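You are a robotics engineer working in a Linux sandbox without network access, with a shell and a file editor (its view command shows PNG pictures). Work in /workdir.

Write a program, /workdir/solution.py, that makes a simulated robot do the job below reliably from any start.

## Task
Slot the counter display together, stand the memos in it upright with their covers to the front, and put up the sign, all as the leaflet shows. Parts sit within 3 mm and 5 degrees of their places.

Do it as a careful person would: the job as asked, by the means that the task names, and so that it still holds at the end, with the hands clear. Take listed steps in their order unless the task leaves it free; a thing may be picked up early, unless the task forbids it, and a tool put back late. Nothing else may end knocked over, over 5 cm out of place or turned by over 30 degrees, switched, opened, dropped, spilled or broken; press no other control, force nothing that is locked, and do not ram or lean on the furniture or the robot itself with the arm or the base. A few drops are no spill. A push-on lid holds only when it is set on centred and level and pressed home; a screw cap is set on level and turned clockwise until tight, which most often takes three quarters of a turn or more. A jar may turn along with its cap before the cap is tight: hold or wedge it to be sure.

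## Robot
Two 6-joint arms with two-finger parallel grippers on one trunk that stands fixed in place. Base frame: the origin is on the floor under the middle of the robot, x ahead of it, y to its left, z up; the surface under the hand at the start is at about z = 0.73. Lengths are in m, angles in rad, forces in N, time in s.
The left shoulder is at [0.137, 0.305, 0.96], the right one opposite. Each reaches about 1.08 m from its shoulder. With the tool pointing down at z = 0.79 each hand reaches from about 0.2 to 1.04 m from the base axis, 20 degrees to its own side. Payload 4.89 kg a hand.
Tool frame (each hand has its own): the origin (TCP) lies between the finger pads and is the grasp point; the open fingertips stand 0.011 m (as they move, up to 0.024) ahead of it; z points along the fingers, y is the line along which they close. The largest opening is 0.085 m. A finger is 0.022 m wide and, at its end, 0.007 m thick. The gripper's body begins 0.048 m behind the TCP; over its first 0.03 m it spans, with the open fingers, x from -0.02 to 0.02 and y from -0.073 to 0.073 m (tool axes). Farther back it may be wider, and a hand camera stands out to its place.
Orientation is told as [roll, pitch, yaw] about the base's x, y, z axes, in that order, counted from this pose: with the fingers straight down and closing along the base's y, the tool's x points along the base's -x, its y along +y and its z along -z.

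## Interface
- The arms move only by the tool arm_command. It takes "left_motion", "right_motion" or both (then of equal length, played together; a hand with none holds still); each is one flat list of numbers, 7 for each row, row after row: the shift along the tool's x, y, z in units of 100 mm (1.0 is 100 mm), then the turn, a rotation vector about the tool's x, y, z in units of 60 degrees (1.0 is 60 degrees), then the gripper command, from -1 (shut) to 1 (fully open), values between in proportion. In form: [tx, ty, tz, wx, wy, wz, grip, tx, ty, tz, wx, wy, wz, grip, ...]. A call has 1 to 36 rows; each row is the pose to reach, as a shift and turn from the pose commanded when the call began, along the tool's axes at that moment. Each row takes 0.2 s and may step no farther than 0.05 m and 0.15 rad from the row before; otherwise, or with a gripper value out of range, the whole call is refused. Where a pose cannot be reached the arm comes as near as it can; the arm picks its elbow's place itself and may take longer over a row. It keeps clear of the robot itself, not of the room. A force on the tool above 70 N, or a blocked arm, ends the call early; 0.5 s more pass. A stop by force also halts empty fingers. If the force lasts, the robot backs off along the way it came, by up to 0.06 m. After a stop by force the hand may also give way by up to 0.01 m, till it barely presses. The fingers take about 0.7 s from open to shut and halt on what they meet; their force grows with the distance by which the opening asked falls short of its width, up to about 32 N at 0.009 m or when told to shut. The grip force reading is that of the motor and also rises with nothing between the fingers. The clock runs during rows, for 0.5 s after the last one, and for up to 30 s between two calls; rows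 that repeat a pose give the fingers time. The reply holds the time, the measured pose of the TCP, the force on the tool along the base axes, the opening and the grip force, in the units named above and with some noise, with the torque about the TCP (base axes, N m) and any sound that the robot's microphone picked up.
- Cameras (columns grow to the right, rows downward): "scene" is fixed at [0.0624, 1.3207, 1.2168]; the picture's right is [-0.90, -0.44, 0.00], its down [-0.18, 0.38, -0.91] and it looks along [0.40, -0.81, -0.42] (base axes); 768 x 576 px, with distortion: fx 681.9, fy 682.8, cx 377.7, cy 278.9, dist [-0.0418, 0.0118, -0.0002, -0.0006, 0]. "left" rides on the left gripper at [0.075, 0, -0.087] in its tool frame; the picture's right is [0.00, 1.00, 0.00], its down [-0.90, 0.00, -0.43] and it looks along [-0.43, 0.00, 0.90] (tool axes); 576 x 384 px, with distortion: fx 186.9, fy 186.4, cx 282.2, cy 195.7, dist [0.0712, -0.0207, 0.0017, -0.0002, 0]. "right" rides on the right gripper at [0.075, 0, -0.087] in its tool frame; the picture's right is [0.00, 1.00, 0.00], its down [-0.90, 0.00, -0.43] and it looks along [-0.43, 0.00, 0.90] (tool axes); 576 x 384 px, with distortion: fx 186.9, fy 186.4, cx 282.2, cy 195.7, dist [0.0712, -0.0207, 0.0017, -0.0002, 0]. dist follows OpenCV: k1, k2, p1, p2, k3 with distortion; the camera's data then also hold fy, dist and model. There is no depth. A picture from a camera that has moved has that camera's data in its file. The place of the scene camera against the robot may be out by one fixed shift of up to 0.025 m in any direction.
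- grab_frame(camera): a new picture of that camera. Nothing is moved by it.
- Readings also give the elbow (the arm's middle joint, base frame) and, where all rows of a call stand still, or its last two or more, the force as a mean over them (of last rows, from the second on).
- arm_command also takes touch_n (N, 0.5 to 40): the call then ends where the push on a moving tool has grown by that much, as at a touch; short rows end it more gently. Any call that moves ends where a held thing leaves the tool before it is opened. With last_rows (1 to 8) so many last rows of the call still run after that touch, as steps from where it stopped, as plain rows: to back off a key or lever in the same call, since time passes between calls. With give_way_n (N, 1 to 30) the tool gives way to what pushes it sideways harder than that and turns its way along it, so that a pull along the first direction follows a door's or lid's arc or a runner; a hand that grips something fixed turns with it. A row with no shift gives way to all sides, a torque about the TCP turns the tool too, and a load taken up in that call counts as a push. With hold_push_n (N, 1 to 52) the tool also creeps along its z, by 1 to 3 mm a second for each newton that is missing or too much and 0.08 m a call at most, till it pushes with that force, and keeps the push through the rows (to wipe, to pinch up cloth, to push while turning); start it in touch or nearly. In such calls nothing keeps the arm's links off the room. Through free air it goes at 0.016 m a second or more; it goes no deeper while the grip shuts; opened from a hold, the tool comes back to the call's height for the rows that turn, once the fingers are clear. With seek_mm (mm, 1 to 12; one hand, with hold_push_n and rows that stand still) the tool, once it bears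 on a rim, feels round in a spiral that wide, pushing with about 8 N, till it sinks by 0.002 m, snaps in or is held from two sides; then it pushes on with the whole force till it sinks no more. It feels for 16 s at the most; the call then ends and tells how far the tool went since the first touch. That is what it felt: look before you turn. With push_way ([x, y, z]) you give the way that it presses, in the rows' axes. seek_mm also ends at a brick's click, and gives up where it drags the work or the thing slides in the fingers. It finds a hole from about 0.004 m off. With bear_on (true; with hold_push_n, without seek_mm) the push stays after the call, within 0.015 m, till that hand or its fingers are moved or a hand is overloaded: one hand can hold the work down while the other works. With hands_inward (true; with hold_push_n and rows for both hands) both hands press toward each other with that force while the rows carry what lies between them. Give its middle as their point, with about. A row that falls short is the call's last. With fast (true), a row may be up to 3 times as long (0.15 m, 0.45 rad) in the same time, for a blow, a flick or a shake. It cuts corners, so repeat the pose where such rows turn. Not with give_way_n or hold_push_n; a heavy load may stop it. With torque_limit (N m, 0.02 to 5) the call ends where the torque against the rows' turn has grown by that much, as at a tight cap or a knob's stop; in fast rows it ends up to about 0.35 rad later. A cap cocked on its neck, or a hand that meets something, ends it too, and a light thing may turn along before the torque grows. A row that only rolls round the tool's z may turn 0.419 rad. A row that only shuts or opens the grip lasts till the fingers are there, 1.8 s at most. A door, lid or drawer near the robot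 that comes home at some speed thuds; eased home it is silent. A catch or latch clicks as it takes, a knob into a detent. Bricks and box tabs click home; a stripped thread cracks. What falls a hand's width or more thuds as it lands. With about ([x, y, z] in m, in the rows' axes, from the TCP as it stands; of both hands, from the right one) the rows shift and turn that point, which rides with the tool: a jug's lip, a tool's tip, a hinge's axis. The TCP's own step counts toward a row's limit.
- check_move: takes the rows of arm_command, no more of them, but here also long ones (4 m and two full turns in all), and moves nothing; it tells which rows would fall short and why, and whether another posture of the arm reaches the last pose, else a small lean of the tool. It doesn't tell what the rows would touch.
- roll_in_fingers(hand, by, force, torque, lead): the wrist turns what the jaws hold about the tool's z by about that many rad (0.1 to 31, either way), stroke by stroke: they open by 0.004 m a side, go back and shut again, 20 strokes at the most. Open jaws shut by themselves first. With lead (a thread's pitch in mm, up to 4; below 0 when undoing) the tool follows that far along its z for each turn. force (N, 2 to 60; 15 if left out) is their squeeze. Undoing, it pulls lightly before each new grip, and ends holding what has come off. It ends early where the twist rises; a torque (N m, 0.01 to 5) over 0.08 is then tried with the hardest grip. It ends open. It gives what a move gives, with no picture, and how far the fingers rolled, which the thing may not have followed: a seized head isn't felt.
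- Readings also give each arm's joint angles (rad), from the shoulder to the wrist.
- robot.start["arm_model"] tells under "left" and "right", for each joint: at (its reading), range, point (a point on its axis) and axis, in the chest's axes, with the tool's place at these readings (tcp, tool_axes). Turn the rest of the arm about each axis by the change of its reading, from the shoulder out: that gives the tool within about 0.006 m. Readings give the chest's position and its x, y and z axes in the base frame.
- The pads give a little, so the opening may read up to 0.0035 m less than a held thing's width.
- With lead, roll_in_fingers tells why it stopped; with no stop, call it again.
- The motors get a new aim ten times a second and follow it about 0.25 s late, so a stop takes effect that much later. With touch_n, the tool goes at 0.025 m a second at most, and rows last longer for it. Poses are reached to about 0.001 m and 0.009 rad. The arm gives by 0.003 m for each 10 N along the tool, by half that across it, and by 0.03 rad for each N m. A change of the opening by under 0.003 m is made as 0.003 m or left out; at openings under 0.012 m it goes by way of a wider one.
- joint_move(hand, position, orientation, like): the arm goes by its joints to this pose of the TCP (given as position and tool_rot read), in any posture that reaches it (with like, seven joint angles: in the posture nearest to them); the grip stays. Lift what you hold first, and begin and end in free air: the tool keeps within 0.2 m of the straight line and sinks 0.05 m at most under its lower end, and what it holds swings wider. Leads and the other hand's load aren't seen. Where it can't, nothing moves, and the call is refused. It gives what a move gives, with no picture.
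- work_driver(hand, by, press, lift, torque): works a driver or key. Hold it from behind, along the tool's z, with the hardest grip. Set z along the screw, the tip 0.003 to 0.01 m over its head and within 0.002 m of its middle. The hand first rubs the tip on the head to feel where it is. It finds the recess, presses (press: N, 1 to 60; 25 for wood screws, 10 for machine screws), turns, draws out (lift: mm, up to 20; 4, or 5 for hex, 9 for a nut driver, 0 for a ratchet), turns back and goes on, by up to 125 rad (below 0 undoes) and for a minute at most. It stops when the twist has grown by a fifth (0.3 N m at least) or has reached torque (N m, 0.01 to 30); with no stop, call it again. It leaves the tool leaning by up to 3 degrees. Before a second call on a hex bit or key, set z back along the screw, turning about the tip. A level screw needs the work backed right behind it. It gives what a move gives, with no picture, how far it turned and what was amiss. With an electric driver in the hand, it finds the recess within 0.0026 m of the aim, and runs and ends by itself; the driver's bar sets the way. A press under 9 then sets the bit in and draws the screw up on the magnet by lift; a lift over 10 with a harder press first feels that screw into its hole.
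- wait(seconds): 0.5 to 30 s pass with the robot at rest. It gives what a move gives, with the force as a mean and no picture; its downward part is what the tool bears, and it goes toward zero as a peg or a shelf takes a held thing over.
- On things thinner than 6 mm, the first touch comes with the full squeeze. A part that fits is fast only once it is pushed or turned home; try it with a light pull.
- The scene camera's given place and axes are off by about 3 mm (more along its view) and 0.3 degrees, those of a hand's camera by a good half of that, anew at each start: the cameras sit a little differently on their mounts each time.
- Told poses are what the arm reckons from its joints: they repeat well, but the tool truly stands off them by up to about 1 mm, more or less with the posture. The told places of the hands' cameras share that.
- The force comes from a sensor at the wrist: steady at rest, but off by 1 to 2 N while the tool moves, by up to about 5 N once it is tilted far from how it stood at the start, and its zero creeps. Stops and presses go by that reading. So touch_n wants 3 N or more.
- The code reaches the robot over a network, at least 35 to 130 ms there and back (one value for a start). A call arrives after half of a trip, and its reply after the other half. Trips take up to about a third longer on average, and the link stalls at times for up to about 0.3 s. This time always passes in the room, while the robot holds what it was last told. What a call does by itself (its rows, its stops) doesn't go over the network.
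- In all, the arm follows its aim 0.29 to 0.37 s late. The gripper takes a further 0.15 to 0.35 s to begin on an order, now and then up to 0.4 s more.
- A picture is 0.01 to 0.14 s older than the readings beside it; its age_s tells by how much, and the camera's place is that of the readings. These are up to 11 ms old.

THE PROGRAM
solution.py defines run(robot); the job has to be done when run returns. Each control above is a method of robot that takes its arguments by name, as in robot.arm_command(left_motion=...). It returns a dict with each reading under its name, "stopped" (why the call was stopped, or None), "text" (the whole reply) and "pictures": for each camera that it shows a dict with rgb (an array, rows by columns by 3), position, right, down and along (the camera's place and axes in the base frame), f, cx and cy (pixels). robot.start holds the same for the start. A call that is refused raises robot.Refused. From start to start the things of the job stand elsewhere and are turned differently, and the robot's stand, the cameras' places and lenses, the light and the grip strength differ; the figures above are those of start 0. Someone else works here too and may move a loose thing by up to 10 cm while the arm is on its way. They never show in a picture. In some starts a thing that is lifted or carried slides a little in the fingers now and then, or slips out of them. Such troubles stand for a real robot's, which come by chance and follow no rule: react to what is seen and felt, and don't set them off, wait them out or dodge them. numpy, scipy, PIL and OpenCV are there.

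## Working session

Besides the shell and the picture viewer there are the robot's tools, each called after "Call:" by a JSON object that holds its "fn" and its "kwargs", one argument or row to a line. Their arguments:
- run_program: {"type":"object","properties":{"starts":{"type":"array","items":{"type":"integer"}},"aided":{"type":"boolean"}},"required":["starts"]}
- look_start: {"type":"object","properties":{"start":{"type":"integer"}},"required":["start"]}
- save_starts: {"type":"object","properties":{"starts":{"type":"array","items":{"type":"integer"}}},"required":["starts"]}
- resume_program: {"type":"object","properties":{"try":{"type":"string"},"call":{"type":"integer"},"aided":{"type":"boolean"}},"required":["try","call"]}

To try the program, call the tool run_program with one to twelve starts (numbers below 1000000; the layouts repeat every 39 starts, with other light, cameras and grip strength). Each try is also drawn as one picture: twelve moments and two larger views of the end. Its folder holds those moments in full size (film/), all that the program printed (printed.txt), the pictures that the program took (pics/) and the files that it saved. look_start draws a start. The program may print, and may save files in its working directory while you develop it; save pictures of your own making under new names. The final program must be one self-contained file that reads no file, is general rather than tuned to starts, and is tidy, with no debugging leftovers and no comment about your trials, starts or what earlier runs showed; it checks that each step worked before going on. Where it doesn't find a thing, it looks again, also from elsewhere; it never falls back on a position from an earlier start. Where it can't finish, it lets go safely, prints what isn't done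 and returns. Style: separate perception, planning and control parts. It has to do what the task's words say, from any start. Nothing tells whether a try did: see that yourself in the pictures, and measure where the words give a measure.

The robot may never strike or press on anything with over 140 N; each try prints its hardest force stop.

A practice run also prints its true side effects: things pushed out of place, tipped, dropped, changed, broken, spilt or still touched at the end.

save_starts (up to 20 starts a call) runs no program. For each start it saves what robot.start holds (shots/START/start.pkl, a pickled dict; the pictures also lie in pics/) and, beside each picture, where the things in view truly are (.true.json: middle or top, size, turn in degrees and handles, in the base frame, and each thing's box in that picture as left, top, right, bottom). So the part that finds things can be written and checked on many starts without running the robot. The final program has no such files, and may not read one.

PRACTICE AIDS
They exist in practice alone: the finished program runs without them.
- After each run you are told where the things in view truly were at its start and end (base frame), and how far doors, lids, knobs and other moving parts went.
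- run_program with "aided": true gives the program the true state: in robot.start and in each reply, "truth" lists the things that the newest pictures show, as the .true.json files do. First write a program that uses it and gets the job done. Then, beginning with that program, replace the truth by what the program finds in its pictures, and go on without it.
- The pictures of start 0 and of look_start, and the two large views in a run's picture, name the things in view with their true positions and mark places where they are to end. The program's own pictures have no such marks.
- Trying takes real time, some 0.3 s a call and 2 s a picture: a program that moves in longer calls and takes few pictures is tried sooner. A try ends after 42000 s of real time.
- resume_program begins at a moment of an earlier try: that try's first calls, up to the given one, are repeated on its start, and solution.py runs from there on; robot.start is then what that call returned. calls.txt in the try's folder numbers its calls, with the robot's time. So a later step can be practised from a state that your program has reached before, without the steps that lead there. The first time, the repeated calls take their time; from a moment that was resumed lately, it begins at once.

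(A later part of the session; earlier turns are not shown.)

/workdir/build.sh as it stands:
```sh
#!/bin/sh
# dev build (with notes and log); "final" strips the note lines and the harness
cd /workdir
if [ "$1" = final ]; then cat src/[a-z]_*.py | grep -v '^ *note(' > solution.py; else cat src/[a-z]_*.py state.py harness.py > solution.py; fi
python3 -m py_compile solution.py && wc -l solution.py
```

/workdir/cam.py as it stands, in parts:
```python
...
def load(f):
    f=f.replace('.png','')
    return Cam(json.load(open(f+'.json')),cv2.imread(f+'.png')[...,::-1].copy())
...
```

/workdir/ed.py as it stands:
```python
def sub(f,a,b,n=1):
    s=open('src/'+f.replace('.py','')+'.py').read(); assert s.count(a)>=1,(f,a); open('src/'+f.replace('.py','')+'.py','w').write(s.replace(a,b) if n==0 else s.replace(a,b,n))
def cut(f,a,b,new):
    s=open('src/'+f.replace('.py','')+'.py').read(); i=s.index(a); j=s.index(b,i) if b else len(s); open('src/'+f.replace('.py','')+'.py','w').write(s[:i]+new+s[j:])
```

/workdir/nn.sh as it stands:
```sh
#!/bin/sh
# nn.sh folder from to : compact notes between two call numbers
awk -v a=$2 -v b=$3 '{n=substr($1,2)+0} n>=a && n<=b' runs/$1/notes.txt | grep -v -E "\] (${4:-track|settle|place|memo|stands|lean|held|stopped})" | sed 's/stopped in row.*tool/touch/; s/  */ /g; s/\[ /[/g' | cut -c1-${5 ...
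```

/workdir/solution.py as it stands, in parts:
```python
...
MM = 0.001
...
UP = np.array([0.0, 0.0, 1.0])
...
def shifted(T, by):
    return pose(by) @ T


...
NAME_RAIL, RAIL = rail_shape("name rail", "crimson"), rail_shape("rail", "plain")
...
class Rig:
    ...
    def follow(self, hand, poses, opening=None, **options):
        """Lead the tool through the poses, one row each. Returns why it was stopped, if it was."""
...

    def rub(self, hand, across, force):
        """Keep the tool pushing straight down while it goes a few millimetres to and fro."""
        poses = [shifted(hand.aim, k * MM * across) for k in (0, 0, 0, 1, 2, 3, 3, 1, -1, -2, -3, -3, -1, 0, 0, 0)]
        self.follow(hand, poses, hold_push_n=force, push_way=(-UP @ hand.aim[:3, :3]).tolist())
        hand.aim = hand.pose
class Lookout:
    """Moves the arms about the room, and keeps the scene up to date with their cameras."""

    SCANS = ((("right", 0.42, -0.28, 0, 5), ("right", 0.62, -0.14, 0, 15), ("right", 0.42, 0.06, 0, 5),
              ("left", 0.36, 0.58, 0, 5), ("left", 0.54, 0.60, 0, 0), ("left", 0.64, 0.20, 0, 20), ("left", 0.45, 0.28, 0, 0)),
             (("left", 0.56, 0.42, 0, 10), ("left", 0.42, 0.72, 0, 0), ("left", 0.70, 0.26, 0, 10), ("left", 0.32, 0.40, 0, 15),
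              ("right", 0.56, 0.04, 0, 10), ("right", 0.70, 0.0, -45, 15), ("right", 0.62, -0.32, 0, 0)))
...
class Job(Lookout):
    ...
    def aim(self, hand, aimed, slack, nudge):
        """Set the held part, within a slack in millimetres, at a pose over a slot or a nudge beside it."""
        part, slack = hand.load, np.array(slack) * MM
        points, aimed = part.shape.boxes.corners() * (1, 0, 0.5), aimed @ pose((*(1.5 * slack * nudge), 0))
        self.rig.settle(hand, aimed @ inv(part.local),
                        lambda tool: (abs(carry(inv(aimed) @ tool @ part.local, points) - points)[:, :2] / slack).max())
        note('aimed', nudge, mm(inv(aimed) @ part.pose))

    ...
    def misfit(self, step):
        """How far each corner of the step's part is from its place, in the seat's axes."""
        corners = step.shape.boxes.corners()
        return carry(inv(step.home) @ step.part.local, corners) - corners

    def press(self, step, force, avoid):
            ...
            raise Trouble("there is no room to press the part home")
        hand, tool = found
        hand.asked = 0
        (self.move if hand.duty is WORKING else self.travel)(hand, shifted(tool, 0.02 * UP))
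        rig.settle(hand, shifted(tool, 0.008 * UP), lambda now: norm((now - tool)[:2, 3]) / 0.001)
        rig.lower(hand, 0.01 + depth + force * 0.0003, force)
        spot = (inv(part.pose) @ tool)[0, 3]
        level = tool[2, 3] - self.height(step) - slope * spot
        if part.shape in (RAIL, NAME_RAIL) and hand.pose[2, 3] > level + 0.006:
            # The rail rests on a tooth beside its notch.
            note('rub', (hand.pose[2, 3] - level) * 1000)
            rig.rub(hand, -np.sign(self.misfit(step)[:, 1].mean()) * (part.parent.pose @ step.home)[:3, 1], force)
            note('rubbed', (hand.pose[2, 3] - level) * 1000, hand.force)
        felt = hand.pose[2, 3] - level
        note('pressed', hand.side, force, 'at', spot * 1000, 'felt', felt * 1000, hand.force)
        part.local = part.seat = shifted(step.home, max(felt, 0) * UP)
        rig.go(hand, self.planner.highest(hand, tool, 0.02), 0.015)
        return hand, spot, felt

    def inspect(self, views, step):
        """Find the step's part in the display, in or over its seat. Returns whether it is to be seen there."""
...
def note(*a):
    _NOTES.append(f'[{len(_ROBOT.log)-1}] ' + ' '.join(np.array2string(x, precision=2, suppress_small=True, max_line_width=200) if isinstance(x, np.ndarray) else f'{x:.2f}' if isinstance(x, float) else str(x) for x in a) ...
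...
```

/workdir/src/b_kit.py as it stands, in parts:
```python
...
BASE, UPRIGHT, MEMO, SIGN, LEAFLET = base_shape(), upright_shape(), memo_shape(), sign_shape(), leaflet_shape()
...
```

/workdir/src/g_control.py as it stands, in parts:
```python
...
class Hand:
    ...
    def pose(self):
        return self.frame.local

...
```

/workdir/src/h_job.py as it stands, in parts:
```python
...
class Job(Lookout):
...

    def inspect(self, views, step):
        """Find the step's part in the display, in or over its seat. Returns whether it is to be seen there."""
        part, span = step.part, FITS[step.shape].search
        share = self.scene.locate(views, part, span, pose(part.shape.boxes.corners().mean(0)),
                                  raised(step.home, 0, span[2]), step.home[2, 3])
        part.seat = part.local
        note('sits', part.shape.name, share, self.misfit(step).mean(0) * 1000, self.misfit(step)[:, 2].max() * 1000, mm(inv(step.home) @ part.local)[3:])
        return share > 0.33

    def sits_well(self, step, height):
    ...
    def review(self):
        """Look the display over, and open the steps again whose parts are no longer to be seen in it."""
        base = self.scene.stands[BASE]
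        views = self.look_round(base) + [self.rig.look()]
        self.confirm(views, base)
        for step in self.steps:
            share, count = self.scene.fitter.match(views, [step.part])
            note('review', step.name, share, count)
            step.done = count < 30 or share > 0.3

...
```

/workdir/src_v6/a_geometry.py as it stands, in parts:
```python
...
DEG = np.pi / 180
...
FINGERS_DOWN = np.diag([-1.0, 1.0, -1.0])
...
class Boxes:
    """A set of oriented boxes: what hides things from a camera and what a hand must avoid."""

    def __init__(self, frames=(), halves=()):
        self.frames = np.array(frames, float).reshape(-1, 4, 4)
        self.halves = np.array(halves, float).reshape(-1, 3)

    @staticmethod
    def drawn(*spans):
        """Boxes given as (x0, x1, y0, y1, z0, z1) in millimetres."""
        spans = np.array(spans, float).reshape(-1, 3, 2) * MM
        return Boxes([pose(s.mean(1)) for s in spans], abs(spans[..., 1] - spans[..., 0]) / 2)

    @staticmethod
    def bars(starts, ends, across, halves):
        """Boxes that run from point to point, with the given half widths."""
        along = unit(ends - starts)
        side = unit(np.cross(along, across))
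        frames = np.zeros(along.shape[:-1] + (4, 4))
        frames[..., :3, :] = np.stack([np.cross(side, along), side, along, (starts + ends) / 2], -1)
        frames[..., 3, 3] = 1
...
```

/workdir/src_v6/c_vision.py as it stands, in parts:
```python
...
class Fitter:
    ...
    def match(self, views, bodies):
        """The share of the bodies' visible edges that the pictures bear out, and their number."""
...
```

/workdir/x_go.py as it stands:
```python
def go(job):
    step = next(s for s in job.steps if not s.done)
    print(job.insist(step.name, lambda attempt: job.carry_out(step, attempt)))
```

Call:
{"fn": "resume_program", "kwargs": {
  "try": "017_start266",
  "call": 337
}}

```text
start 266: the program ran to its end; ended at 593 s after 13 calls; force stops 0; side effects: none; picture: runs/020_start266/film.png
truly, at the start (base frame, m): display base middle [0.81, -0.168, 0.766], turned 63.0 degrees; slotted upright middle [0.774, 0.078, 0.789], turned -136.0 degrees; slotted upright middle [0.745, 0.05, 0.789], turned -136.0 degrees; slotted upright middle [0.717, 0.022, 0.789], turned -136.0 degrees; slotted upright middle [0.688, -0.005, 0.789], turned -136.0 degrees; name rail middle [0.945, 0.014, 0.756], turned -39.0 degrees; slotted rail middle [0.968, 0.042, 0.756], turned -39.0 degrees; slotted rail middle [0.99, 0.07, 0.756], turned -39.0 degrees; slotted rail middle [1.013, 0.097, 0.756], turned -39.0 degrees; pocket memo middle [0.567, -0.267, 0.799], turned -123.0 degrees; pocket memo middle [0.384, -0.322, 0.799], turned -160.0 degrees; pocket memo middle [0.497, -0.221, 0.799], turned -123.0 degrees; pocket memo middle [0.413, -0.401, 0.799], turned -160.0 degrees; pocket memo middle [0.461, -0.198, 0.799], turned -123.0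 degrees; pocket memo middle [0.602, -0.289, 0.799], turned -123.0 degrees; pocket memo middle [0.399, -0.361, 0.799], turned -160.0 degrees
truly, at the end (base frame, m): display base middle [0.78, -0.169, 0.766], turned 80.0 degrees; slotted upright middle [0.756, -0.298, 0.787], turned 80.0 degrees; slotted upright middle [0.788, -0.125, 0.787], turned 80.0 degrees; slotted upright middle [0.804, -0.039, 0.787], turned 79.0 degrees; slotted upright middle [0.772, -0.212, 0.787], turned 80.0 degrees; name rail middle [0.808, -0.174, 0.762], turned 80.0 degrees; slotted rail middle [0.968, 0.043, 0.756], turned -39.0 degrees; slotted rail middle [0.991, 0.071, 0.756], turned -39.0 degrees; slotted rail middle [0.789, -0.17, 0.792], turned -100.0 degrees; pocket memo middle [0.567, -0.267, 0.799], turned -123.0 degrees; pocket memo middle [0.384, -0.322, 0.799], turned -160.0 degrees; pocket memo middle [0.497, -0.221, 0.799], turned -123.0 degrees; pocket memo middle [0.413, -0.401, 0.799], turned -160.0 degrees; pocket memo middle [0.461, -0.198, 0.799], turned -123.0 degrees; pocket memo middle [0.602, -0.289, 0.799], turned -123.0 degrees; pocket memo middle [0.399, -0.361, 0.799], turned -160.0 degrees
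True
```

```bash
cd /workdir && sh nn.sh 020_start266 0 900 'track|stands|STATE|settle|locate|stopped' 150; cat runs/020_start266/printed.txt; python3 - <<'EOF'
import pickle
for n,kw,r in pickle.load(open('/workdir/runs/020_start266/log.pkl','rb')):
    if 'hold_push_n' in kw: print(r['text'][:600])
EOF
```

```text
[3] sits rail 0.75 [0.65 0.83 16.34] 23.74 [2.82 2.88 -0.39]
[7] rub 15.91
[8] rubbed -0.69 [-2.1 0.7 13.1]
[8] pressed left 14 at -92.42 felt -0.69 [-2.1 0.7 13.1]
[9] watcher [140.45 119.29 203.85]
[13] sits rail 0.79 [0.15 0.46 0.74] 0.88 [-0.83 -0.04 -0.04]
[13] real 39.86 cpu 2.05
True
clock: 585.0
left_position: [0.8077, -0.0826, 0.8363]
left_tool_rot: [0.073, -0.12, -1.243]
left_force: [-2.1, 0.7, 13.1]
left_mean force: [-2.22, 0.82, 13.06]
left_torque: [0.14, 0.06, 0.02]
left_grip_width: 0.0
left_finger_force: 13.6
left_joint angles: [0.433, 1.093, 0.0, 0.721, 1.948, 1.534, -0.803]
left_elbow: [0.4001, 0.2562, 1.156]
right_position: [0.3607, -0.5593, 1.1613]
right_tool_rot: [0.003, 0.0, -0.002]
right_force: [0.1, 0.2, 0.1]
right_mean force: [0.25, -0.05, 0.27]
right_torque: [-0.01, -0.02, 0.01]
right_grip_width: 0.0
right_finger_force: 18.4
right_joint angles: [-0.852, -0
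```

```bash
cd /workdir && cat > t43.py <<'EOF'
from dv import *
L=pickle.load(open('runs/'+sys.argv[1]+'/log.pkl','rb')); prev=None
for k,(n,kw,r) in enumerate(L):
    if 'left_position' not in r: continue
    P={s:pose(r[s+'_position'],Rotation.from_euler('xyz',r[s+'_tool_rot']).as_matrix()@FINGERS_DOWN) for s in('left','right')}
    for s in P:
        if s+'_motion' in kw and prev and int(sys.argv[2])<=k<=int(sys.argv[3]):
            row=np.array(kw[s+'_motion'][-7:]); goal=prev[s]@pose(row[:3]*.1,row[3:6]*60*DEG)
            print(k,s,{a:b for a,b in kw.items() if 'motion' not in a},(P[s]-goal)[:3,3]*1000,r[s+'_force'],r['stopped'])
    prev=P
EOF
python3 t43.py 020_start266 0 20 | cut -c1-200; python3 - <<'EOF'
import pickle
for n,kw,r in pickle.load(open('/workdir/runs/020_start266/log.pkl','rb')):
    if 'hold_push_n' in kw: print(r['text'][700:])
EOF
```

```text
4 right {} [0.41 0.13 0.35] [0.0, 0.2, 0.9] None
5 left {} [-0.08  0.58  0.59] [0.1, -0.6, 0.2] None
6 left {} [-0.24 -0.12 -0.8 ] [0.4, -1.1, 0.0] None
7 left {'touch_n': 14} [ 0.4  -0.74 15.3 ] [-1.1, -0.4, 1.6] stopped in row 17 (left hand): the force on the tool changed by as much as was asked; the commanded pose now lies on the row's line, as far
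8 left {'hold_push_n': 14, 'push_way': [0.11971220728891936, -0.07142047714824121, 0.9902363873691635]} [  0.3  -0.2 -16.6] [-2.1, 0.7, 13.1] None
9 left {} [-0.11  0.64 -7.63] [-0.4, 0.2, 0.1] None
10 right {} [-0.2   0.36  0.23] [1.1, 0.9, 2.3] None
urn about the tool's z of: [2.269, -3.84]
chest position: [-0.0002, 0.0001, 0.96]
chest axes: [[1.0, 0.0, 0.0004], [0.0, 1.0, -0.0001], [-0.0004, 0.0001, 1.0]]
```

```bash
cd /workdir && cat > e_tmp.py <<'EOF'
from ed import *
cut('g_control','    def rub(self',None,'''    def rub(self, hand, across, force):
        """Push straight down while the tool goes a little to and fro, then lift it. Returns how low it got."""
        poses = [shifted(hand.aim, k * MM * across) for k in (0, 0, 0, 1, 2, 3, 3, 1, -1, -2, -3, -3, -1, 0, 0, 0)]
        self.follow(hand, poses, hold_push_n=force, push_way=(-UP @ hand.aim[:3, :3]).tolist())
        lowest = hand.aim = hand.pose
        self.go(hand, shifted(lowest, 0.02 * UP), 0.01)
        hand.aim = hand.pose
        return lowest[2, 3]


''')
cut('h_job','        if part.shape in (RAIL, NAME_RAIL) and hand.pose','        note(\'pressed\'','''        felt = hand.pose[2, 3] - level
        if part.shape in (RAIL, NAME_RAIL) and felt > 0.006:
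            # The rail may rest on a tooth beside its notch.
            note('rub', felt * 1000)
            across = np.copysign(1, -self.misfit(step)[:, 1].mean()) * (part.parent.pose @ step.home)[:3, 1]
            felt = rig.rub(hand, across, force) - level
''')
EOF
python3 e_tmp.py; python3 mkres.py 017_start266:337 017_start249:816 x_go.py && python3 -m py_compile solution.py
```

```text
(no output)
```

Call:
{"fn": "resume_program", "kwargs": {
  "try": "017_start249",
  "call": 816
}}

```text
start 249: the program ran to its end; ended at 1434 s after 26 calls; force stops 0; side effects: none; picture: runs/021_start249/film.png
truly, at the start (base frame, m): display base middle [0.874, 0.03, 0.766], turned 39.0 degrees; slotted upright middle [0.815, 0.149, 0.789], turned -159.0 degrees; slotted upright middle [0.778, 0.134, 0.789], turned -159.0 degrees; slotted upright middle [0.74, 0.12, 0.789], turned -159.0 degrees; slotted upright middle [0.703, 0.106, 0.789], turned -159.0 degrees; name rail middle [1.032, 0.198, 0.756], turned -31.0 degrees; slotted rail middle [1.05, 0.229, 0.756], turned -31.0 degrees; slotted rail middle [1.069, 0.26, 0.756], turned -31.0 degrees; slotted rail middle [1.087, 0.291, 0.756], turned -31.0 degrees; pocket memo middle [0.72, -0.173, 0.799], turned -137.0 degrees; pocket memo middle [0.598, -0.196, 0.799], turned -166.0 degrees; pocket memo middle [0.663, -0.111, 0.799], turned -137.0 degrees; pocket memo middle [0.618, -0.278, 0.799], turned -166.0 degrees; pocket memo middle [0.634, -0.081, 0.799], turned -137.0 degrees; pocket memo middle [0.749, -0.203, 0.799], turned -137.0 degrees; pocket memo middle [0.608, -0.237, 0.799], turned -166.0 degrees
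truly, at the end (base frame, m): display base middle [0.832, 0.033, 0.766], turned 44.0 degrees; slotted upright middle [0.738, -0.059, 0.787], turned 44.0 degrees; slotted upright middle [0.864, 0.063, 0.787], turned 44.0 degrees; slotted upright middle [0.927, 0.124, 0.787], turned 44.0 degrees; slotted upright middle [0.801, 0.002, 0.787], turned 44.0 degrees; name rail middle [0.852, 0.012, 0.762], turned 44.0 degrees; slotted rail middle [0.839, 0.026, 0.792], turned 44.0 degrees; slotted rail middle [0.813, 0.053, 0.822], turned 44.0 degrees; slotted rail middle [0.826, 0.039, 0.822], turned 44.0 degrees; pocket memo middle [0.769, -0.029, 0.835], turned 44.0 degrees; pocket memo middle [0.819, 0.046, 0.865], turned 44.0 degrees; pocket memo middle [0.91, 0.08, 0.805], turned 44.0 degrees; pocket memo middle [0.756, -0.015, 0.865], turned 44.0 degrees; pocket memo middle [0.847, 0.02, 0.805], turned 44.0 degrees; pocket memo middle [0.896, 0.095, 0.835], turned 44.0 degrees; pocket memo middle [0.784, -0.042, 0.805], turned 45.0 degrees
purple memo of row 3: the memo has left the fingers
True
```

```bash
cd /workdir && sh nn.sh 021_start249 0 900 'track|stands|STATE|settle|locate' 150; cat runs/021_start249/printed.txt
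```

```text
[3] TROUBLE purple memo of row 3 the memo has left the fingers
[3] DROP memo [671.98 -150.92 863.58 -0.34 0.39 -136.78]
[15] sits memo 0.37 [-0.59 2.74 1.36] 2.11 [5.73 0.04 -0.21]
[15] watcher [-1.09 194.55 106.1 ]
[19] sits memo 0.42 [-2.16 3.53 1.31] 2.44 [5.74 -0.5 1.68]
[22] pressed right 14 at -2.78 felt -5.78 [0.2 0.2 0.3]
[26] sits memo 0.37 [-1.97 1.51 1.6 ] 1.91 [2.1 0.14 -1.05]
[26] real 56.55 cpu 5.84
purple memo of row 3: the memo has left the fingers
True
```

```bash
cd /workdir && ls runs/021_start249/film runs/021_start249/pics | head -50; python3 t43.py 021_start249 0 6 | cut -c1-220; head -c 1500 runs/021_start249/notes.txt
```

```text
runs/021_start249/film:
00_1294s.png
01_1366s.png
02_1366s.png
03_1381s.png
04_1411s.png
05_1411s.png
06_1418s.png
07_1418s.png
08_1425s.png
09_1434s.png
10_1434s.png
11_1434s.png

runs/021_start249/pics:
873_scene.json
873_scene.png
880_right.json
880_right.png
882_right.json
882_right.png
883_scene.json
883_scene.png
885_right.json
885_right.png
887_right.json
887_right.png
888_scene.json
888_scene.png
890_right.json
890_right.png
891_left.json
891_left.png
892_scene.json
892_scene.png
897_right.json
897_right.png
898_left.json
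898_left.png
899_scene.json
899_scene.png
1 left {} [-0.15  0.3  -1.25] [-0.1, -2.2, 1.8] None
2 right {} [1.   0.64 1.72] [-0.6, -1.2, 1.3] None
3 right {} [-19.11  -9.53  77.09] [-0.9, -1.4, 0.9] stopped in row 14 (right hand): the held thing left the tool; the commanded pose is now the measured one
4 right {} [-0.1 -0.1  0.2] [-1.0, -1.5, 1.5] None
5 right {'touch_n': 7} [0.  0.  0.1] [-0.8, -1.6, 1.3] None
6 right {} [ 0.33  0.02 -0.36] [0.5, -0.6, 1.2] None
[0] STATE 
[3] TROUBLE purple memo of row 3 the memo has left the fingers
[3] STATE 
[3] DROP memo [ 671.98 -150.92  863.58   -0.34    0.39 -136.78]
[10] track long memo rack 0.57 573 [ 0.13  0.04 -0.07] | 0.58 178 [0.2 0.3 0.4] | 0.57 178 [-0.6 -0.   0.3] | 0.56 217 [ 0.1 -0.3  0.4]
[10] locate memo 0.14 -0.79 [ 0.5   0.01  0.06  0.2   0.02 -0.01] 0.06/113 0.05/114 0.29/143
[15] track base 0.76 2453 [0.77 0.81 0.04] | 0.76 1259 [-0.8 -0.7  1.2] | 0.76 885 [-0.7  0.3  1.2] | 0.78 971 [-0.5  0.2  0.4]
[15] locate memo 0.27 0.37 0.23 0.33 0.12 0.33 [-0.62  9.08  1.67  5.73  0.04 -0.21] 0.00/10 0.33/116 0.52/118
[15] sits memo 0.37 [-0.59  2.74  1.36] 2.11 [ 5.73  0.04 -0.21]
[15] watcher [ -1.09 194.55 106.1 ]
[19] track base 0.70 1857 [-0.42  0.03 -0.06] | 0.69 848 [0.  0.  0.1] | 0.69 694 [-0.2  1.1 -1.1] | 0.75 911 [-0.4  0.3 -0. ]
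[19] locate memo 0.42 0.41 0.23 0.24 0.15 0.24 [-0.29 -0.05 -0.16  0.01 -0.25  1.04] 0.24/120 0.51/97 0.53/113
[19] sits memo 0.42 [-2.16  3.53  1.31] 2.44 [ 5.74 -0.5   1.68]
[21] settle 0 0.69
[22] pressed right 14 at -2.78 felt -5.78 [0.2 0.2 0.3]
[26] track base 0.67 1505 [-0.6  -0.16  0.03] | 0.57 458 [-0.1  0.   0.1] | 0.72 696 [-0.1  1.6 -1.2] | 0.74 906 [ 0.2  0.2 -0.2]
[26] locate memo 0.37 0.33 0.25 0.27 0.16 0.32 [-0.23  1.31  0.18  0.62  0.09 -0.35] 0.27/93 0.47/63 0.40/86
[26] sits memo 0.37 [-1.97  1.51  1.6 ] 1.91 [ 2.1   0.14 -1.05]
[26] real 56.55 cpu 5.84
```

View /workdir/runs/021_start249/film.png

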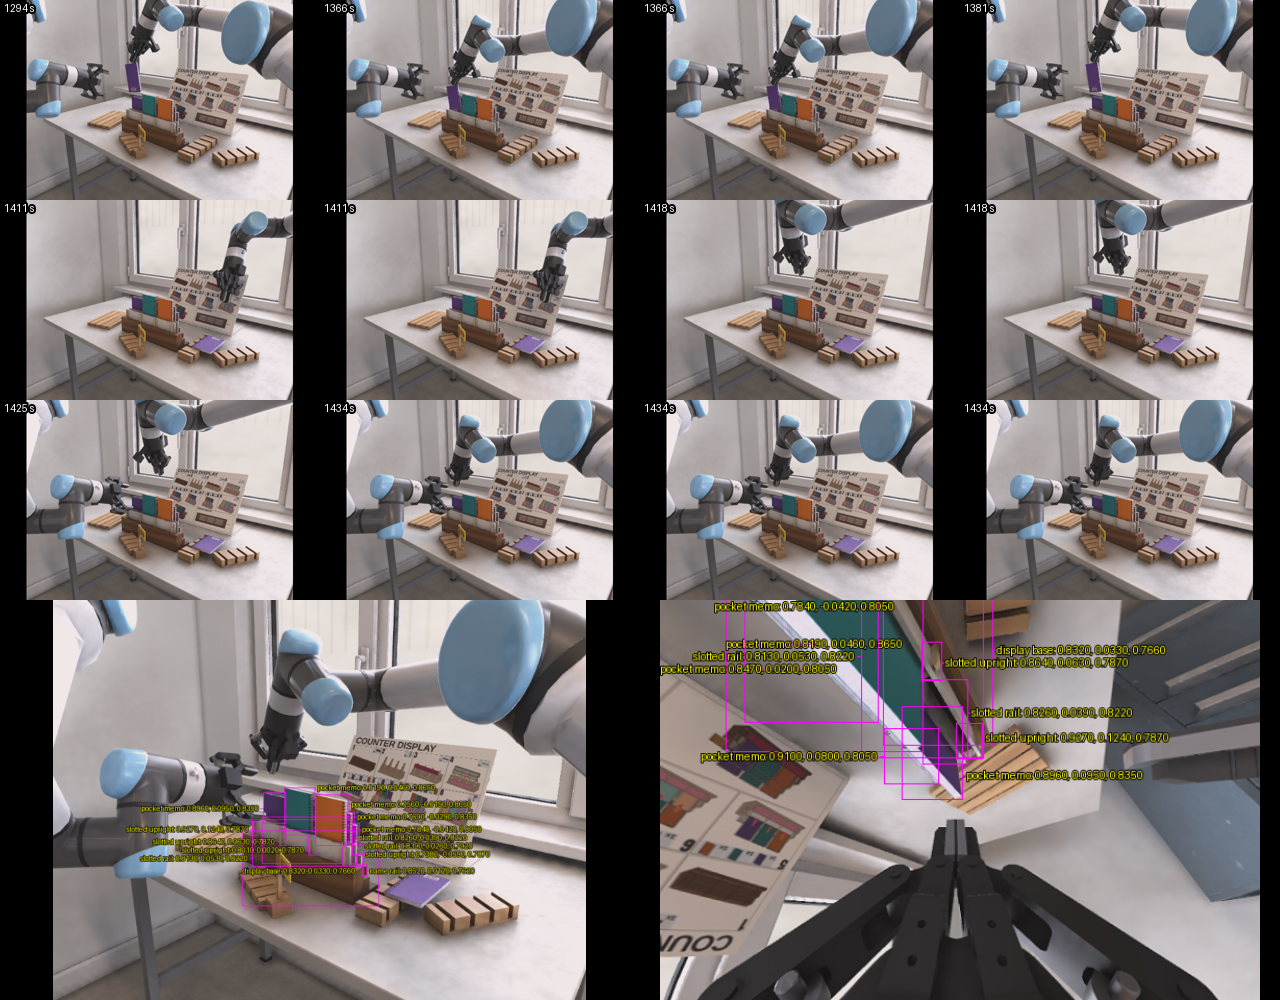

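```bash
cd /workdir && python3 - <<'EOF'
import glob,re,collections,numpy as np
S=collections.defaultdict(list);R=collections.defaultdict(list);P=collections.defaultdict(list)
for f in glob.glob('/workdir/runs/01[67]_start*/notes.txt'):
    lost=False
    for l in open(f):
        m=re.match(r'\[(\d+)\] sits (\w+(?: rail)?) ([-\d.]+)',l)
        if m and not ('249' in f and int(m[1])>800): S[m[2]].append(float(m[3]))
        m=re.match(r'\[\d+\] review (.*) ([\d.]+) (\d+)',l)
        if m and int(m[3])>=30: R[[k for k in ('memo','upright','name rail','rail','sign') if k in m[1]][0]].append(float(m[2]))
        m=re.match(r'\[\d+\] pressed .* felt ([-\d.]+)',l)
        if m: P['felt'].append(float(m[1]))
for D in S,R,P:
  for k,v in D.items(): print(k,len(v),np.sort(v)[:8],np.percentile(v,[10,50]).round(2))
EOF
grep -h -A2 "DROP upright" runs/017_start249/notes.txt runs/016_start219/notes.txt | grep locate | cut -c1-150;  grep -h -A3 "DROP rail" runs/016_start219/notes.txt | grep locate | cut -c1-150
```

```text
upright 118 [0.51 0.56 0.58 0.6  0.62 0.63 0.64 0.65] [0.66 0.72]
name rail 61 [0.57 0.59 0.6  0.61 0.63 0.64 0.64 0.65] [0.64 0.75]
rail 178 [0.49 0.56 0.57 0.57 0.57 0.57 0.57 0.57] [0.63 0.71]
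memo 154 [0.61 0.64 0.65 0.66 0.68 0.69 0.69 0.69] [0.72 0.81]
sign 15 [0.67 0.67 0.7  0.73 0.73 0.73 0.74 0.74] [0.68 0.74]
upright 60 [0.59 0.61 0.64 0.64 0.64 0.64 0.64 0.65] [0.64 0.72]
name rail 15 [0.57 0.62 0.64 0.65 0.65 0.66 0.67 0.69] [0.63 0.69]
rail 43 [0.62 0.64 0.65 0.68 0.7  0.7  0.7  0.72] [0.7  0.77]
memo 135 [0.54 0.56 0.62 0.7  0.71 0.71 0.72 0.72] [0.74 0.83]
sign 15 [0.63 0.65 0.67 0.69 0.7  0.7  0.71 0.71] [0.66 0.71]
felt 75 [-0.67 -0.47 -0.47 -0.43 -0.31 -0.23 -0.18 -0.16] [-0.16  0.5 ]
[128] locate upright 0.61 0.58 [ 1.73 -0.73  0.14  1.03 -0.09  0.06] 0.62/170 0.55/185 0.67/171
[173] locate upright 0.48 0.51 [-0.87 -0.89  2.32  0.4  -1.23 -0.1 ] 0.40/188 0.54/201 0.71/188
[237] locate upright 0.44 0.50 [ 1.89  0.29  1.94 -1.04  0.72  0.08] 0.50/179 0.44/197 0.69/187
[351] locate rail 0.66 0.62 [ 0.6  -0.55  0.19 -0.22  0.02 -0.02] 0.58/190 0.56/190 0.86/191
```

```bash
cd /workdir && cat > e_tmp.py <<'EOF'
from ed import *
sub('h_job','        return share > 0.33\n','        return share > self.least_share(part)\n')
sub('h_job','step.done = count < 30 or share > 0.3','step.done = count < 30 or share > 0.85 * self.least_share(step.part)')
sub('h_job','''    def inspect(self, views, step):''','''    @staticmethod
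    def least_share(part):
        """The share of its edges by which a part counts as seen. A memo's edges line up with its neighbours'."""
        return 0.5 if part.shape is MEMO else 0.36

    def inspect(self, views, step):''')
EOF
python3 e_tmp.py; ./build.sh; python3 t4.py 5 | tail -5 | cut -c1-200; rm -rf src_v7; cp -r src src_v7
```

```text
2259 solution.py
5 29s L{27,0.9} L{28,0.8} L{28,0.8} L{28,0.9} L4+2{36,0.6}p0 L16+4{-}p0 L24{34,0.7}p0 L24+10{34,0.7}p0 L{34,0.7} L{35,0.7} L{35,0.7} L{34,0.7} L{35,0.7} L{35,0.7} L{35,0.7} L{28,0.7} L{28,0.7} NOROUTE
```

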